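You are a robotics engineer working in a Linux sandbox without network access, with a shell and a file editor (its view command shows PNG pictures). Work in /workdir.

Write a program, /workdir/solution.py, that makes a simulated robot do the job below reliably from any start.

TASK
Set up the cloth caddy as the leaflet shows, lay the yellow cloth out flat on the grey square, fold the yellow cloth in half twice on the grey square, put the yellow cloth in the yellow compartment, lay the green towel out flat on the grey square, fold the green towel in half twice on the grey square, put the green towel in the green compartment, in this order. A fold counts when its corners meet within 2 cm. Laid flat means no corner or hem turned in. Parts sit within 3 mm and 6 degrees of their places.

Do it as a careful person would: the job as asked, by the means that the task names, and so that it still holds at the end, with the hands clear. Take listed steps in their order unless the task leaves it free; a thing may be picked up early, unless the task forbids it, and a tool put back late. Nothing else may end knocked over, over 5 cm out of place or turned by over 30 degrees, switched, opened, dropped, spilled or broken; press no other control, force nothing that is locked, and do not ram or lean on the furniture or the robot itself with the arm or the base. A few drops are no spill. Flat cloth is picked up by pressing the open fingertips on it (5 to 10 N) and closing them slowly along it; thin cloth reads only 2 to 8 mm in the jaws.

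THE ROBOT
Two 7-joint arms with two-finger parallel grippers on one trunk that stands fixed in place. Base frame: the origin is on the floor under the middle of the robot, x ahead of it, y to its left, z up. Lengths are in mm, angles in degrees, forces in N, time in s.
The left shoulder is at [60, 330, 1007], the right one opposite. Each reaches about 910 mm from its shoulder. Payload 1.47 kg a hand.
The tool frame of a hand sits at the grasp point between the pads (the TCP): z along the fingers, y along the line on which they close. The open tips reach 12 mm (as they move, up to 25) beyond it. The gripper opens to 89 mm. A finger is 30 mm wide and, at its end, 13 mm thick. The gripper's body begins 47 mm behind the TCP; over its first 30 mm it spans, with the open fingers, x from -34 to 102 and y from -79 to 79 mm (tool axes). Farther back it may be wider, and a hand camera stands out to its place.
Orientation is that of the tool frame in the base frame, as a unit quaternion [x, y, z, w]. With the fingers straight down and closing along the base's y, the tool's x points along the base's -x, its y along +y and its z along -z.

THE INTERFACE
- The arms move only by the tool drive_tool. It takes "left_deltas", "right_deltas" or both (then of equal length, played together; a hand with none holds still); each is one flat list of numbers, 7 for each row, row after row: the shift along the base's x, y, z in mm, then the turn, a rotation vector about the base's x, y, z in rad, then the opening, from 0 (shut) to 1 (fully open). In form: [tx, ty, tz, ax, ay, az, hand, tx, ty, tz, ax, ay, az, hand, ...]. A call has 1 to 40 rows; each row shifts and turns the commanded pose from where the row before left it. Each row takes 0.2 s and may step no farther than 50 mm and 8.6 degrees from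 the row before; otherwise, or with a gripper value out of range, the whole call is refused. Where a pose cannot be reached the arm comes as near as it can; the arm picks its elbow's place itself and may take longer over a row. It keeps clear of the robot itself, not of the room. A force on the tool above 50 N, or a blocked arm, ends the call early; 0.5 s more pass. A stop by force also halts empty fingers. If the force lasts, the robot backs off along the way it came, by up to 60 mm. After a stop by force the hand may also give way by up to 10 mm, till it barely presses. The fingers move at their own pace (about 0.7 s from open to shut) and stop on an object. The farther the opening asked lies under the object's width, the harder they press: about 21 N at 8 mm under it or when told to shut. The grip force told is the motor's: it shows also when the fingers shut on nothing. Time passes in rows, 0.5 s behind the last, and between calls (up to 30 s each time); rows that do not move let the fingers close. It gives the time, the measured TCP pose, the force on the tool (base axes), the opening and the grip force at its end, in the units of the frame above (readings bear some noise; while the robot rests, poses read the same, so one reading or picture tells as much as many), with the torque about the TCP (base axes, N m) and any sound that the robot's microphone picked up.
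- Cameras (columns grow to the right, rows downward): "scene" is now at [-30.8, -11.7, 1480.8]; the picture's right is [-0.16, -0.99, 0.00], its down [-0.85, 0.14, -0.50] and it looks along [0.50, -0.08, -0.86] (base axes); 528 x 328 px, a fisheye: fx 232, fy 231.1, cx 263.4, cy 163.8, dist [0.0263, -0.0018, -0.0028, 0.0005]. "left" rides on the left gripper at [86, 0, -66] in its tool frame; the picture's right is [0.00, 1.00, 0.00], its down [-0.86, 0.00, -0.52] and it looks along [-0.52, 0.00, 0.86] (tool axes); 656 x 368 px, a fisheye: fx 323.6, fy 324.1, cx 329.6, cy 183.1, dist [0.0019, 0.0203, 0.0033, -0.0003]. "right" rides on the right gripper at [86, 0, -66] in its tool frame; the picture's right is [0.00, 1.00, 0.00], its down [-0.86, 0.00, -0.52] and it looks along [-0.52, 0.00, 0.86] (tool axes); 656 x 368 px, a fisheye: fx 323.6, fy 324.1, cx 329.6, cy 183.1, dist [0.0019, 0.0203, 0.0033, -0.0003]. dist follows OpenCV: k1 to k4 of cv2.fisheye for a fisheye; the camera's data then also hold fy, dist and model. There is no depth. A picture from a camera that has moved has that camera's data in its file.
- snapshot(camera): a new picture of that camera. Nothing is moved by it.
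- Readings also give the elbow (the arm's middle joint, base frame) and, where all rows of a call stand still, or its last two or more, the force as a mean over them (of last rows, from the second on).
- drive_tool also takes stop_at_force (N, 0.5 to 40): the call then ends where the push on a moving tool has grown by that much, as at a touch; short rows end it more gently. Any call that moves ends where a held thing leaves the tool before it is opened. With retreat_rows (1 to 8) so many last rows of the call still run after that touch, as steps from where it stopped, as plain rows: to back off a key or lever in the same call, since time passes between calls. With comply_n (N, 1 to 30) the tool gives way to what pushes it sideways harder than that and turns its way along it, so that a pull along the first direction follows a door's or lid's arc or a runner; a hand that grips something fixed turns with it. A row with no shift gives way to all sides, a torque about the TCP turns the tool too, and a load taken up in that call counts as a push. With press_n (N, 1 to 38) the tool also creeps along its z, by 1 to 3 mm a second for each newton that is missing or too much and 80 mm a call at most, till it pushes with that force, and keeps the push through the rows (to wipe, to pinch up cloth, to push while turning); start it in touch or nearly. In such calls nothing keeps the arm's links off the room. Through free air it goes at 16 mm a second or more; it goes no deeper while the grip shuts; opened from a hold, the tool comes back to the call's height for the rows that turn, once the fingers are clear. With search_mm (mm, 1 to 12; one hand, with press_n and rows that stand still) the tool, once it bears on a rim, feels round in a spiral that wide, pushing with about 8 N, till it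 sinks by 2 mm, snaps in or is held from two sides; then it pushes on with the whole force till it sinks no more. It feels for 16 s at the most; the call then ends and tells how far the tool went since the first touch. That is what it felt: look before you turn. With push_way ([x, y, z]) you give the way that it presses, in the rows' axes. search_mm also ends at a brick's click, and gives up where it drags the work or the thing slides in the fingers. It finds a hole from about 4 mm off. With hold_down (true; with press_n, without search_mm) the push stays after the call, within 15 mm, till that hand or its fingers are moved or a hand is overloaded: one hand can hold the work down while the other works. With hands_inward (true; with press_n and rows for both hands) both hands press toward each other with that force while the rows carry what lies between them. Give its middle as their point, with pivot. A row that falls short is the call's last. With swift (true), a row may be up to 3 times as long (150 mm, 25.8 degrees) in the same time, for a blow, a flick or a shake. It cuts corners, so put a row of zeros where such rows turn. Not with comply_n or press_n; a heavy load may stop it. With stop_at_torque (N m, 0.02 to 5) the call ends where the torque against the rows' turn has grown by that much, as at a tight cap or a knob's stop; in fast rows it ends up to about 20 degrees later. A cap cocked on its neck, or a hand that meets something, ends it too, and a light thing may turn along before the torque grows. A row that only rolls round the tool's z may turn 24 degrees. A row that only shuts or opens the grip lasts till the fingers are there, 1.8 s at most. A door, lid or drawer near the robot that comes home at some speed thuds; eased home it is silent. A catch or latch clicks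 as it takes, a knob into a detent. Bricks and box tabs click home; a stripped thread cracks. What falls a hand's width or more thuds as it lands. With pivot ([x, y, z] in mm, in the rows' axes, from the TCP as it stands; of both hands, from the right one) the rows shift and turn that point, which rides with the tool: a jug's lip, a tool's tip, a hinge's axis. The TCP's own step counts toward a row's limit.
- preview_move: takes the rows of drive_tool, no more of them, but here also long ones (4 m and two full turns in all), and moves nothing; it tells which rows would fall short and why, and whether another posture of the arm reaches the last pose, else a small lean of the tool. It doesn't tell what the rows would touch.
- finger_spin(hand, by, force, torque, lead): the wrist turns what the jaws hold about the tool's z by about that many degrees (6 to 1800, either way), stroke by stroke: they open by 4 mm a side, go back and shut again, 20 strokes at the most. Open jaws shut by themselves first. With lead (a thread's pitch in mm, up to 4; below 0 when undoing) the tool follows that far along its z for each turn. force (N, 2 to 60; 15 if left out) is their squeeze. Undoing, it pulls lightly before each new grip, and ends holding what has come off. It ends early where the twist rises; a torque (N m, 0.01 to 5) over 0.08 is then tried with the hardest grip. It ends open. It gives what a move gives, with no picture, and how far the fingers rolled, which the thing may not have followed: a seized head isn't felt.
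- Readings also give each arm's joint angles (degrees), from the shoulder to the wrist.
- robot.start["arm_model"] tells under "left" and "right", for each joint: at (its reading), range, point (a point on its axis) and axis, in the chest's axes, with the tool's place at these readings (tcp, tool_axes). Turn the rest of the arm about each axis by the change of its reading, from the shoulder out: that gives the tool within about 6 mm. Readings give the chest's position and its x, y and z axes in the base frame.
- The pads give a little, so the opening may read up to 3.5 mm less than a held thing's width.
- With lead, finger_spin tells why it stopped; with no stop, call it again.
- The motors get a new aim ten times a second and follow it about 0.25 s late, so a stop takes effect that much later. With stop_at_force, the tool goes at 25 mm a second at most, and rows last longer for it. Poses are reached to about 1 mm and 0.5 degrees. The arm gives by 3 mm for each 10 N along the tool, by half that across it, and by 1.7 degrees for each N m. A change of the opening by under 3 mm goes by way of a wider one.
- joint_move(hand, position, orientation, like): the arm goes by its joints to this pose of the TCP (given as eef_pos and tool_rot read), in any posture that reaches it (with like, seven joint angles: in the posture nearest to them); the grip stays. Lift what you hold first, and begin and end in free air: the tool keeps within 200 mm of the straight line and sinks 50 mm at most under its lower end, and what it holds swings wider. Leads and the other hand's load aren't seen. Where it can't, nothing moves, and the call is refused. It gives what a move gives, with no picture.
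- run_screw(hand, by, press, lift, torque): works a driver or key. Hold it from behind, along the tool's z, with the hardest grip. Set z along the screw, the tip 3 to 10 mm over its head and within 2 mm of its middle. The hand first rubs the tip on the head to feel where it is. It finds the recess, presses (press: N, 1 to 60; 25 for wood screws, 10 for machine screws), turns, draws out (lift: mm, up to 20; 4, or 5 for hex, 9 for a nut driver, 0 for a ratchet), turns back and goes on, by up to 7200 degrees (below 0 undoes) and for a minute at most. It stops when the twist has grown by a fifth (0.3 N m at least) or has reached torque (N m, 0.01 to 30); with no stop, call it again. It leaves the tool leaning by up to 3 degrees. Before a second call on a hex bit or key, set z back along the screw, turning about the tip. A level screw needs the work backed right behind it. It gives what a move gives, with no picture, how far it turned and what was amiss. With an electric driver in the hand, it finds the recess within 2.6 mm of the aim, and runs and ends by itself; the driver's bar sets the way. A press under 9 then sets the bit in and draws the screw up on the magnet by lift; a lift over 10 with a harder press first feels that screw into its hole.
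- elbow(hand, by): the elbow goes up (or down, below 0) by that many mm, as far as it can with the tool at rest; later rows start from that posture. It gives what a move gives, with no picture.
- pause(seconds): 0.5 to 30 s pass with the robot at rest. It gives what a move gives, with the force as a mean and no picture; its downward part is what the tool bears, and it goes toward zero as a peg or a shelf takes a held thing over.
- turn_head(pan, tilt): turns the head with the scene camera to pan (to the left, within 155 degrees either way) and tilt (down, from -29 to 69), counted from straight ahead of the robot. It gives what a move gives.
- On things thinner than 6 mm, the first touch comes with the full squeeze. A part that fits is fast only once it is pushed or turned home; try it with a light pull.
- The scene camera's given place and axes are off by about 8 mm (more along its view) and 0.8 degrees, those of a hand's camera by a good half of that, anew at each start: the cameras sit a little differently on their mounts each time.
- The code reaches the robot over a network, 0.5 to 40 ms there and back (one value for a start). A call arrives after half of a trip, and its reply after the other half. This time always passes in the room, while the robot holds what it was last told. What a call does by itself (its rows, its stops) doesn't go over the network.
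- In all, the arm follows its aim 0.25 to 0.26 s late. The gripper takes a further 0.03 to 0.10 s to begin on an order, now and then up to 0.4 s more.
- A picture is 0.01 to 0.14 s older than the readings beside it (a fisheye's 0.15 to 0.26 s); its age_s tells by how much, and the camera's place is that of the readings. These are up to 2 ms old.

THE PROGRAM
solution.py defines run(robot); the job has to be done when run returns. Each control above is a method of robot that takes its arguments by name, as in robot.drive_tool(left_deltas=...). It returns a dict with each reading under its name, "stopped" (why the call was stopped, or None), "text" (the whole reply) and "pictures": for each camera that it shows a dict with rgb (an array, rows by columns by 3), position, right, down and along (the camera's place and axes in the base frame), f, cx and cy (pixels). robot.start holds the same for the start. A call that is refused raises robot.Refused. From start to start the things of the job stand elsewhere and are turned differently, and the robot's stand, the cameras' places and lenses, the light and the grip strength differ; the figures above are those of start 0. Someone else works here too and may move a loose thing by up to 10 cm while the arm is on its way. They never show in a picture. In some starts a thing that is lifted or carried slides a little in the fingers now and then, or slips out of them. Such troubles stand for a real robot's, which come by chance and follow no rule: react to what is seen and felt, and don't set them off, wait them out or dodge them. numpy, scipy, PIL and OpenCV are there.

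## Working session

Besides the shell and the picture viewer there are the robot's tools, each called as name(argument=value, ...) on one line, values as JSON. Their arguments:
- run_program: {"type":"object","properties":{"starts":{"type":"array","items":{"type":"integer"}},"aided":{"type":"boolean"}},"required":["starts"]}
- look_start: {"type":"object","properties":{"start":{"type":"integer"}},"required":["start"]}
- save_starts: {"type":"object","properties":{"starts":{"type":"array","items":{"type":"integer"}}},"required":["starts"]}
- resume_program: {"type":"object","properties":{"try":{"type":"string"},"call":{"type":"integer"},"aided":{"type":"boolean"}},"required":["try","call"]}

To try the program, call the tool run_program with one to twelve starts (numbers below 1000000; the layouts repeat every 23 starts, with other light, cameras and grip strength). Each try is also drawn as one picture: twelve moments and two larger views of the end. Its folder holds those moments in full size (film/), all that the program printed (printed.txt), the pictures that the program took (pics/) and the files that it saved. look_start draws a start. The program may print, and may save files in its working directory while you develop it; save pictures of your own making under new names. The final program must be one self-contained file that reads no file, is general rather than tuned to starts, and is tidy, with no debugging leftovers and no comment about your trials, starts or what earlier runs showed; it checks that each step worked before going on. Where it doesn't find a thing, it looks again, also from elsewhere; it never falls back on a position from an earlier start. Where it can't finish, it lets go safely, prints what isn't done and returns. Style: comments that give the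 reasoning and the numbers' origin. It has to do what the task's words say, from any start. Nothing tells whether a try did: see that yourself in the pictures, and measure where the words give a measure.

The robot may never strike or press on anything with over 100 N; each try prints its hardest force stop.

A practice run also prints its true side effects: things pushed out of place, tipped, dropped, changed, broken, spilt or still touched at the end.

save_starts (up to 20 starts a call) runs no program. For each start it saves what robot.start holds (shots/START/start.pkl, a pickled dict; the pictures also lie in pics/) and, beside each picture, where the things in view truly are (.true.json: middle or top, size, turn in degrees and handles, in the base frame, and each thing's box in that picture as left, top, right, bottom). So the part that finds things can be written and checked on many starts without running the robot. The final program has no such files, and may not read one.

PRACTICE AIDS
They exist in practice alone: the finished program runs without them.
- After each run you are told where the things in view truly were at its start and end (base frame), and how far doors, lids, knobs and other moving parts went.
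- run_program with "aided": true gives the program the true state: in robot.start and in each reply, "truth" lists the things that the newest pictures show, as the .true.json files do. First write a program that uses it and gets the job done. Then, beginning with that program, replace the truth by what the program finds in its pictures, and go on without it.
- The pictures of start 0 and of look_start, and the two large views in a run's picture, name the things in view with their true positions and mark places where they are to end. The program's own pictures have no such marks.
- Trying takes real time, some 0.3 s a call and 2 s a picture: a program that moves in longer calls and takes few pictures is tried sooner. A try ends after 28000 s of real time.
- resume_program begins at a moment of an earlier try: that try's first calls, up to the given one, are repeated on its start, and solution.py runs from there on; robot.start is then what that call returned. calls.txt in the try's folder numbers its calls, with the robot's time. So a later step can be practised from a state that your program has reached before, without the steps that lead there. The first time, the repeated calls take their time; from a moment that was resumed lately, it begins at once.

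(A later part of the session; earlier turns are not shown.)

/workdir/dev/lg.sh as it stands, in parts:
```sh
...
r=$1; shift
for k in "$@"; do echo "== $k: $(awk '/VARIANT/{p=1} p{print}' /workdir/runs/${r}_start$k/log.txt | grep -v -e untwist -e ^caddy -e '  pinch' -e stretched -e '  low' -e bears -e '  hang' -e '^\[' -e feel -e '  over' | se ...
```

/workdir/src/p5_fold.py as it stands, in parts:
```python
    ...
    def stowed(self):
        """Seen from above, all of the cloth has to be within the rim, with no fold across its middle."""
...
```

View /workdir/dev/m.png

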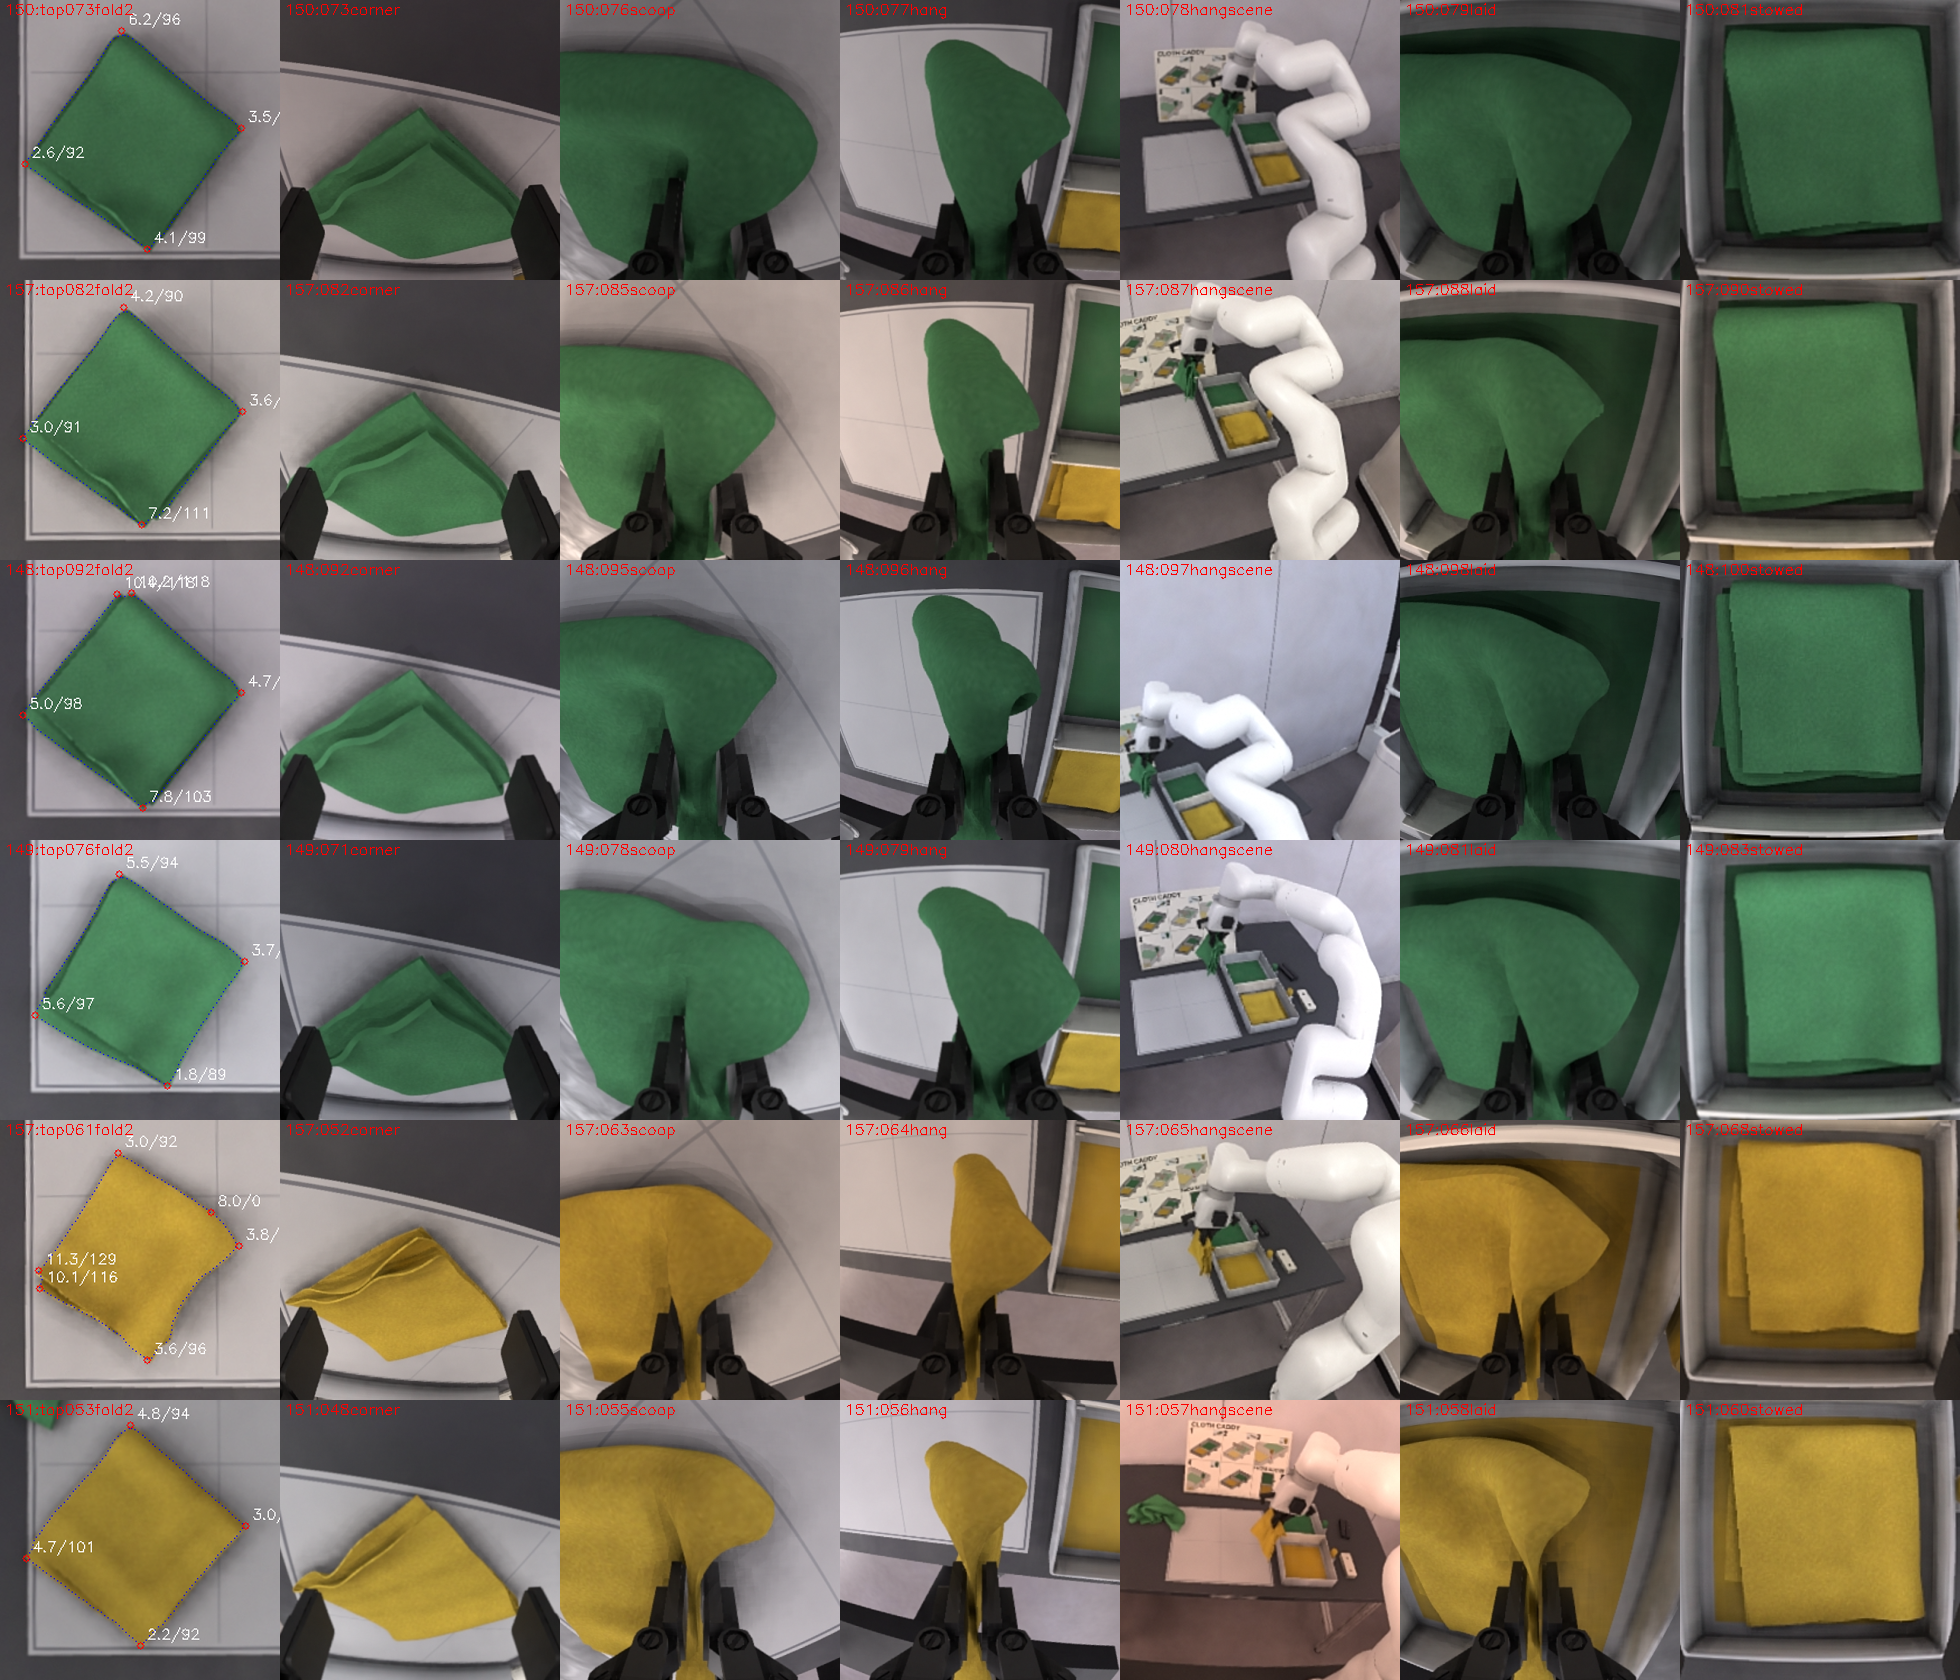

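```bash
cd /workdir; cat src/x_stow.py; sed -n 1,110p src/m_stow.py; ls runs | cut -c1-3 | uniq -c | tr '\n' ' '; for r in $(ls runs | cut -c1-3 | uniq); do n=$(ls runs/${r}_*/peek*stowed.png 2>/dev/null | wc -l); [ $n -gt 0 ] && echo -n "$r:$n "; done
```

```text
    def scoop(self, hand, edge, u, a, jaw, h=1.5, force=9, gap=4, pics=False):
        """The far finger holds the pack down while the near one, on the table, pushes the spine up against it."""
        arms = self.arms; step_h = h * self.thick; axis = at(vec(u[1], -u[0]), 0)
        fixed = at(edge + (jaw - gap) * u, step_h + 15 * np.sin(np.radians(norm(a[1:]))))

        def pose(w, up=0):
            return {hand: (*swung(tips_at(fixed + up * UP - w / 2 * at(u, 0), a), fixed + up * UP, axis, np.degrees(step_h / (w + 13))), w)}

        arms.path([pose(jaw, 80), pose(jaw, 3 * self.thick + 9)])
        arms.move(hand, *pose(jaw, -12)[hand], stop_at_force=3)
        arms.press(hand, force, 3)
        dz = arms.p[hand][2] - pose(jaw)[hand][0][2]
        arms.path([pose(w, dz) for w in np.linspace(jaw, 4 * self.thick, 7)[1:]] + [{hand: (None, None, 0)}], wait=1, press_n=force, push_way=[0, 0, -1])
        o = arms.opening(hand)
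        if pics: arms.view(hand)
        arms.lift_off([hand], 10, force)
        log('  scoop', hand, jaw, 'dz', dz, 'open', o, arms.opening(hand), 'shot', arms.shots)
        return arms.holds(hand)

    def carry(self, shape, centre, floor, two, jaw, **kw):
        arms = self.arms; q = shape.quad; u = unit(q[0] + q[1] - q[2] - q[3]); v = vec(-u[1], u[0]); across = bearing(v); c = q.mean(0)
        r = CLOTH / 2 - jaw / 2; far = centre[0] + 76
        if two:
            edges = {hand: shape.edge(c + SIDE[hand] * 43 * v, -u) for hand in BOTH}
            above = {hand: self.hover(edges[hand] + (jaw / 2 - 4) * u, facing(hand, across), jaw) for hand in BOTH}
            arms.path([{hand: (p + vec(0, 100 * SIDE[hand], 60), a, w) for hand, (p, a, w) in above.items()}, above])
            if not all(self.scoop(hand, edges[hand], u, facing(hand, across), jaw, pics=hand == L, **kw) for hand in BOTH): return False
            hands = BOTH; width = norm(arms.p[L] - arms.p[R]); here = (arms.p[L] + arms.p[R])[:2] / 2
            def pose(x, y, z, lean=12):
                out = side_by_side(vec(x, y, z), width, 90, lean)
                out[L] = (out[L][0], out[L][1] + attitude(0, np.clip((-y - 250) / 15, 0, 10), -90))
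                return {hand: tips_at(*out[hand]) for hand in BOTH}
        else:
            arms.path([{L: PARK[L]}])
            yaw = easy_yaw(R, c, across, 180)
            if not self.scoop(R, shape.edge(c, -u), u, attitude(yaw), jaw, pics=True, **kw): return False
            hands = [R]; here = arms.p[R][:2]
            def pose(x, y, z, lean=12): return {R: tips_at(vec(x, y, z), attitude(yaw - bearing(u), lean, 0))}
        arms.path([pose(here[0] + 25, here[1], 55), pose(here[0] + 70, here[1], r + 25), pose(here[0] + 70, here[1], r + 75, 20)], step=20)
        y = centre[1]
        arms.path([pose(far - 15, y, floor + r + 75, 30)], step=30, wait=3); arms.view('scene')
        if two: arms.view(L)
        log('  pack hang', [arms.opening(h) for h in hands], 'shot', arms.shots)
        arms.path([pose(far - 8, y, floor + r + 22, 30)], step=20)
        arms.path([pose(far - 25, y, floor + r - 5, 28), pose(far - 0.55 * r, y, floor + 0.62 * r, 20), pose(far - 0.85 * r, y, floor + 0.32 * r), pose(far - r + 6, y, floor + 3 * self.thick + 8)], step=20, wait=1)
        arms.grip(hands, max(arms.opening(h) for h in hands) + 16)
        arms.rise(hands, 90, step=20)
        if two: self.part_hands()
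        return True

    def peek(self, shape, tag):
        arms = self.arms; a = attitude(255, 18, 255); c = shape.quad[0]
        arms.path([{L: (at(c - 85 * heading(255), 180) - rotation(a).apply(CAMERA), a, FULL_OPENING), R: PARK[R]}, {L: (at(c - 85 * heading(255), 100) - rotation(a).apply(CAMERA), a)}], wait=3)
        cv2.imwrite(f'peek{arms.shots:03d}{tag}.png', arms.view(L).rgb[..., ::-1]); arms.rise([L], 100)


import random
def grab(c, shape, kind, jaw, push):
    arms = c.arms
    step = SCOOP[c.colour][4][0]
    if kind == 'tip':
        centre, _, _, turn = oblong(shape.outline)
        way = SLANT - 135 + wrap(turn + 45 - (SLANT - 135), 90)
        edge, half = shape.outline[np.argmax(shape.outline @ heading(way))], 95
        step *= 0.9
    else:
        (edge, way), half = shape.side(SLANT - 180), CLOTH / 4
        if kind == 'near':
            edge = shape.edge(edge + 33 * heading(way + 90) - 30 * heading(way), heading(way))
    if not c.scoop(shape, edge, way, step, jaw, push):
        return None
    length, a = 2 * half - 12 - jaw / 2, attitude(easy_yaw(R, edge, way + 90, 180), 12, way + 180)
    peel = ((20, 55), (0.6 * length, length + 30), (0.6 * length, length + 70))
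    lifted = arms.path([{R: tips_at(at(edge - (jaw - 4 + by) * heading(way), z), a)} for by, z in peel], step=20, wait=2)
    log('  lifted', arms.opening(R), 'yaw', a[0], 'way', way)
    return (length, half, way, a) if lifted and arms.holds(R) else None


def lay_on_table(c, centre, length, half, way, a, jaw):
    arms = c.arms
    def pose(by, z):
        return {R: tips_at(at(centre - by * heading(way), z), a)}
    arms.path([pose(half + 45, length + 40)], step=25, wait=2)
    c.shot('hangscene', 'scene')
    arms.path([pose(half + 20, length + 12), pose(half - 0.5 * length, 0.62 * length), pose(half - 0.85 * length, 0.3 * length)], step=20)
    arms.path([pose(half - length, 3 * c.thick + 8)], step=5)
    arms.path([{R: (None, None, width)} for width in (26, 38, max(46, jaw - 6))], wait=2)
    arms.rise([R], 90, step=15)


def lay_in(c, length, half, way0, a, jaw, kind):
    arms, centre = c.arms, c.caddy.compartment(c.colour)
    way, wall = (c.caddy.turn + 45, INNER * 1.414) if kind == 'tip' else (c.caddy.turn + 90, INNER)
    yaw = a[0] + wrap(way - way0 - 180)
    def pose(by, z, lean=12):
        return {R: tips_at(at(centre + by * heading(way) + (kind == 'near') * 33 * heading(way - 90), z), attitude(yaw, lean, way))}
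    first, lean = (145, 28) if kind == 'tip' else (150, 12)
    over = [pose(first, length + 30, lean), pose(wall - 0.35 * length, WALL + 0.6 * length, (lean + 12) / 2)]
    down = [pose(wall - 0.8 * length, WALL + 0.1 * length), pose(half - length, FLOOR + 3 * c.thick + 8)]
    if not (arms.path([pose(first, length + 70, lean)], step=30, wait=2) and arms.holds(R)):
        return False
    c.shot('hangscene', 'scene')
    if not (arms.path(over, step=20) and arms.path(down, step=5, stop_at_force=6)):
        return False
    log('  laid', arms.opening(R)); c.shot('laid')
    arms.path([{R: (None, None, width)} for width in (26, 38, 46)], wait=2)
    arms.rise([R], 90, step=15)
    return True


def stow_experiment(robot, arms, k, colour):
    rng = random.Random(k)
    square = survey(arms)
    caddy = set_divider(arms, find_caddy(arms), square); log('DIVIDER done', arms.last['time'])
    if colour == 'green':
        y = Cloth(arms, 'yellow', square, caddy); sh = y.look(); p = sh.centre
        if y.pinch({L: (p, attitude(180))}, 60, 60):
            arms.path([{L: (at(p, 230),)}, {L: (at(square + (-130, 480), 200),)}, {L: (at(square + (-130, 560), 80),)}])
        y.let_go([L])
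    c = Cloth(arms, colour, square, caddy); c.cap = CAP = 900; log('VARIANT')
    allv = {'green': [('edge', 47, 28), ('edge', 66, 24), ('near', 50, 20), ('tip', 50, 15), ('tip', 66, 20)], 'yellow': [('tip', 47, 15), ('tip', 60, 15)]}[colour]
    combos = []; shape = None
    while arms.last['time'] < CAP:
        shape = c.lay_flat(shape)
        if not c.fold_once(shape):
            c.put_down(); shape = None; continue
        c.tag = 'fold1'; shape = c.look(2)
        if not c.neat(shape, 2): continue
        if not c.fold_again(shape, *SCOOP[colour][2]):
            log('STEP', colour, 2, False, arms.last['time']); c.put_down(); c.tag = ''; shape = None; continue
        log('STEP', colour, 2, True, arms.last['time'])
        c.tag = 'fold2'; shape = c.look(4); c.peek(shape, 'corner')
        n = 0
        while c.neat(shape, 4) and arms.last['time'] < CAP + 40:
            if not combos:
                combos = list(allv); rng.shuffle(combos)
            kind, jaw, push = combos.pop(); n += 1
            real = n > 2 or n == 2 and rng.random() < 0.3 or arms.last['time'] > CAP - 120
            log('TRIAL', kind, jaw, push, 'real' if real else 'table', shape.tag)
            if real: c.caddy = find_caddy(arms, c.caddy)
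            got = grab(c, shape, kind, jaw, push)
            if got is None:
                c.put_down()
            elif real:
                ok = lay_in(c, *got, jaw, kind) and c.stowed()
                log('RESULT', ok, arms.shots)
                if arms.last['time'] > CAP - 120: return
                c.fetch_back(); c.tag = ''; shape = None
                break
            else:
                c.place = square + (-50, 55)
                lay_on_table(c, c.place, *got, jaw)
            c.tag = 'after'; shape = c.look(4); log('RESULT', shape.tag); c.peek(shape, 'corner')
        else:
            c.shunned = -4 * heading(SLANT + 45)


def run(robot):
    arms, k = Arms(robot), layout_of(robot)
    try:
        stow_experiment(robot, arms, k, 'yellow' if k in (1, 4, 7, 21) else 'green')
    except Failed as trouble:
        log('FAILED', trouble)
    log('END', arms.last['time'])
      1 003       1 004       4 005       8 006       8 007       8 008       8 009       8 010       1 011      12 012       1 013      12 014      12 015      12 016      12 017       1 018       6 019       6 020       2 021      12 022      12 023      12 024      12 025      12 026      12 027      12 028      12 029      12 030      12 031      12 032      12 033      12 034      12 035      10 999 021:2 022:9 023:6 024:24 025:18 027:22 028:5 030:15 031:8 033:3 035:16 
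```

```bash
cd /workdir; python3 - <<'EOF'
import cv2,glob,numpy as np,re
ims=[]
for r in ('027','028','030','031','033'):
  for f in sorted(glob.glob(f'runs/{r}_start*/peek*stowed.png')):
        im=cv2.imread(f)[79:289,223:433].astype(np.float32); im=np.clip(im*(190/np.percentile(im[60:150,60:150].max(-1),60)),0,255).astype(np.uint8); im=cv2.resize(im,(218,218),interpolation=cv2.INTER_CUBIC); cv2.putText(im,r+':'+re.findall(r'start(\d+)',f)[0]+':'+f[-13:-10],(4,14),0,0.45,(0,0,255),1); ims.append(im)
n=9
while len(ims)%n: ims.append(ims[0]*0)
cv2.imwrite('dev/m.png',np.vstack([np.hstack(ims[i:i+n]) for i in range(0,len(ims),n)]))
EOF
```

```text
(no output)
```

View /workdir/dev/m.png

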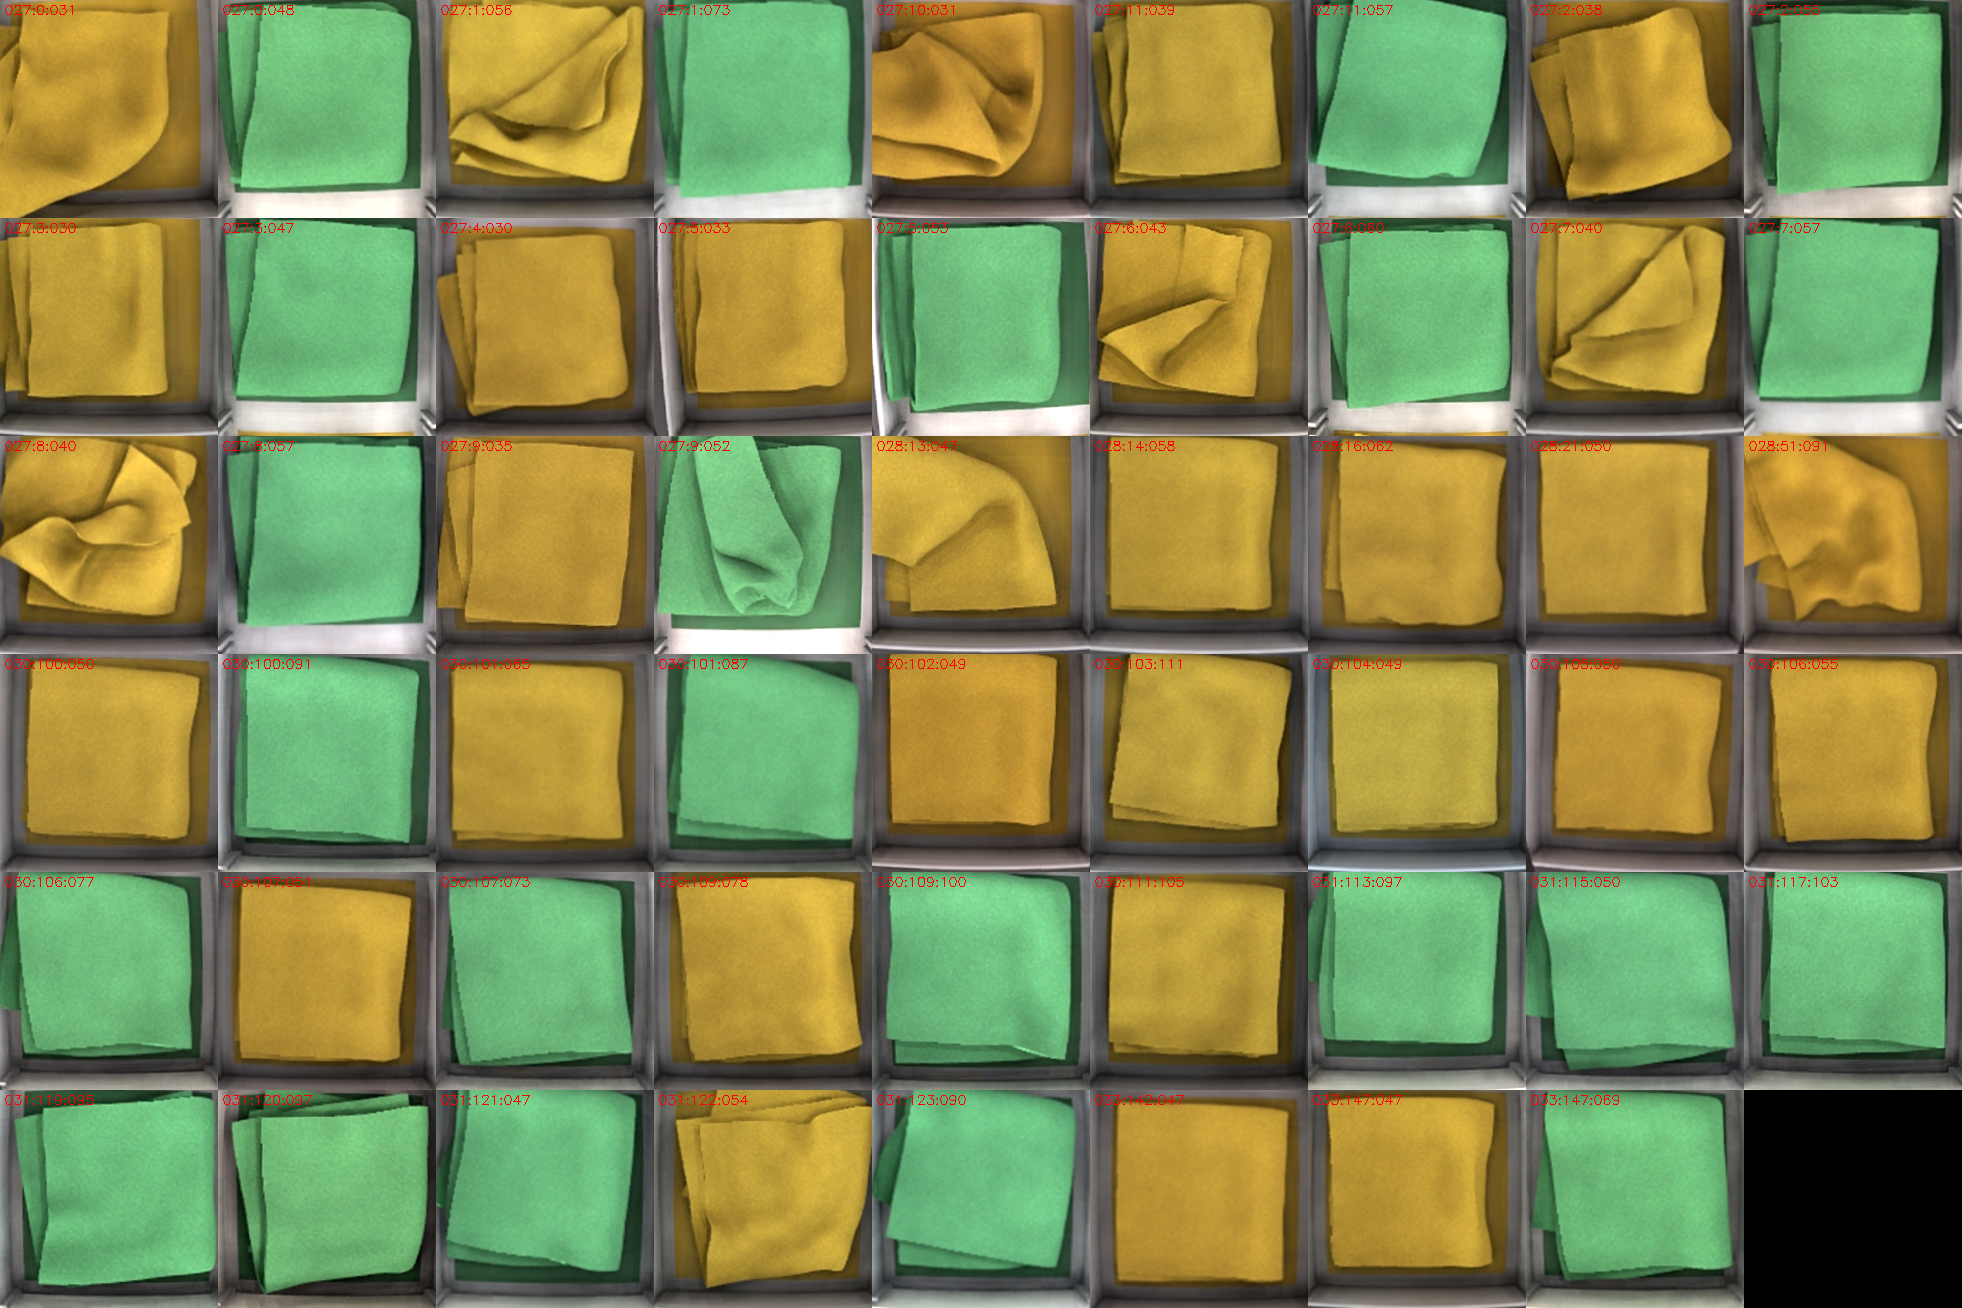

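```bash
cd /workdir; python3 - <<'EOF'
import cv2,glob,numpy as np,re
ims=[]
for r,k,n in (('035',150,81),('035',157,90),('035',148,100),('035',157,68),('035',151,60),('030',106,77),('030',107,73),('031',115,50),('033',147,69),('031',121,47),('035',155,80),('035',156,93)):
    f=f'runs/{r}_start{k}/peek{n:03d}stowed.png'
    im=cv2.imread(f)[74:294,208:438].astype(np.float32); im=255*np.clip(im/np.percentile(im[60:150,60:150].max(-1),90),0,1.1)**0.8/1.1; im=cv2.resize(im.astype(np.uint8),(490,470),interpolation=cv2.INTER_CUBIC); cv2.putText(im,f'{r}:{k}:{n}',(4,14),0,0.55,(0,0,255),1); ims.append(im)
n=4
cv2.imwrite('dev/m.png',np.vstack([np.hstack(ims[i:i+n]) for i in range(0,len(ims),n)]))
EOF
for k in 112 113 114 115 116 117 118 119 120 121 122 123; do echo "$k: $(grep -e TRIAL -e scoop -e RESULT -e 'neat 4' runs/031_start$k/log.txt | sed -E 's/scoop ([0-9]+) open [0-9.]+/sc\1/; s/ +/ /g; s/TRIAL/|/' | tr '\n' ' ' | cut -c1-700)"; done
```

```text
112:  sc46 9.5  neat 4 [-0.1, -6.7] 0.95 0 | near 50 20 table 046fold2  sc50 12.1 RESULT 051after  neat 4 [16.6, -4.0] 0.89 0  sc46 11.7  neat 4 [1.3, -7.5] 0.95 0 | tip 50 15 table 071fold2  sc50 9.9 RESULT 076after  neat 4 [6.2, -6.3] 0.93 0 | edge 66 24 table 076after  sc66 11.8 RESULT 081after  neat 4 [11.7, 9.3] 0.84 0 
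113:  sc46 12.4  neat 4 [1.2, -9.0] 0.96 0 | tip 50 15 table 033fold2  sc50 9.6 RESULT 038after  neat 4 [6.6, -5.8] 0.93 0 | tip 66 20 table 038after  sc66 10.6 RESULT 043after  neat 4 [18.0, 13.8] 0.81 0  sc46 11.3  neat 4 [6.7, -6.5] 0.93 0 | edge 47 28 table 080fold2  sc47 14.4 RESULT 085after  neat 4 [3.0, -7.2] 0.95 0 | edge 66 24 table 085after  sc66 14.3 RESULT 090after  neat 4 [2.6, -6.8] 0.95 0 | near 50 20 real 090after  sc50 13.2 RESULT True 97 
114:  sc46 12.4  neat 4 [1.6, -6.0] 0.94 0 | tip 66 20 table 034fold2  sc66 10.8 RESULT 039after  neat 4 [11.1, 2.4] 0.88 0 
115:  sc46 9.8  neat 4 [4.0, -6.2] 0.94 0 | tip 50 15 table 033fold2  sc50 10.0 RESULT 038after  neat 4 [9.6, -5.0] 0.93 0 | tip 66 20 table 038after  sc66 10.7 RESULT 043after  neat 4 [9.1, -5.2] 0.92 11 | edge 47 28 real 043after  sc47 9.3 RESULT True 50 
116:  sc46 10.6  neat 4 [0.2, -7.4] 0.96 0 | edge 66 24 table 034fold2  sc66 13.8 RESULT 039after  neat 4 [-0.7, -6.2] 0.96 0 | edge 47 28 table 039after  sc47 10.4 RESULT 044after  neat 4 [10.0, -2.8] 0.9 0 
117:  sc46 10.3  neat 4 [1.5, -6.1] 0.95 0 | tip 66 20 table 033fold2  sc66 11.0 RESULT 038after  neat 4 [11.7, -4.9] 0.91 131  sc46 12.8  neat 4 [1.0, -7.1] 0.95 0 | edge 47 28 real 096fold2  sc47 13.5 RESULT True 103 
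118:  sc47 6.5  neat 4 [0.8, 0.2] 0.94 0 | tip 47 15 table 038fold2  sc47 3.9 RESULT 043after  neat 4 [35.5, 29.2] 0.74 0  sc47 12.4  neat 4 [43.4, 3.7] 0.81 395 
119:  sc46 12.0  neat 4 [10.8, -7.1] 0.94 0  sc46 12.5  neat 4 [1.4, -2.6] 0.93 0 | edge 47 28 table 083fold2  sc47 12.5 RESULT 088after  neat 4 [0.3, -3.6] 0.93 0 | tip 66 20 real 088after  sc66 11.3 RESULT True 95 
120:  sc46 9.9  neat 4 [3.2, -6.7] 0.94 0 | tip 50 15 table 035fold2  sc50 10.6 RESULT 040after  neat 4 [12.8, -3.6] 0.91 0  sc46 10.1  neat 4 [1.2, -5.8] 0.95 0 | tip 66 20 real 090fold2  sc66 10.5 RESULT True 97 
121:  sc46 10.5  neat 4 [0.9, -6.6] 0.95 0 | tip 50 15 table 035fold2  sc50 9.6 RESULT 040after  neat 4 [4.6, -7.4] 0.94 0 | near 50 20 real 040after  sc50 14.1 RESULT True 47 
122:  sc47 6.9  neat 4 [-0.6, -2.5] 0.97 0 | tip 47 15 table 037fold2  sc47 4.7 RESULT 042after  neat 4 [7.5, -5.0] 0.95 0 | tip 60 15 table 042after  sc60 4.3 RESULT 047after  neat 4 [9.1, 2.1] 0.92 0 | tip 60 15 real 047after  sc60 3.9 RESULT False 54  sc47 12.1  neat 4 [49.9, 22.4] 0.75 327 
123:  sc46 12.0  neat 4 [2.5, -7.4] 0.93 199  sc46 12.4  neat 4 [0.3, -5.1] 0.96 0 | tip 50 15 table 078fold2  sc50 9.3 RESULT 083after  neat 4 [5.3, -1.3] 0.91 0 | near 50 20 real 083after  sc50 12.6 RESULT True 90 
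```

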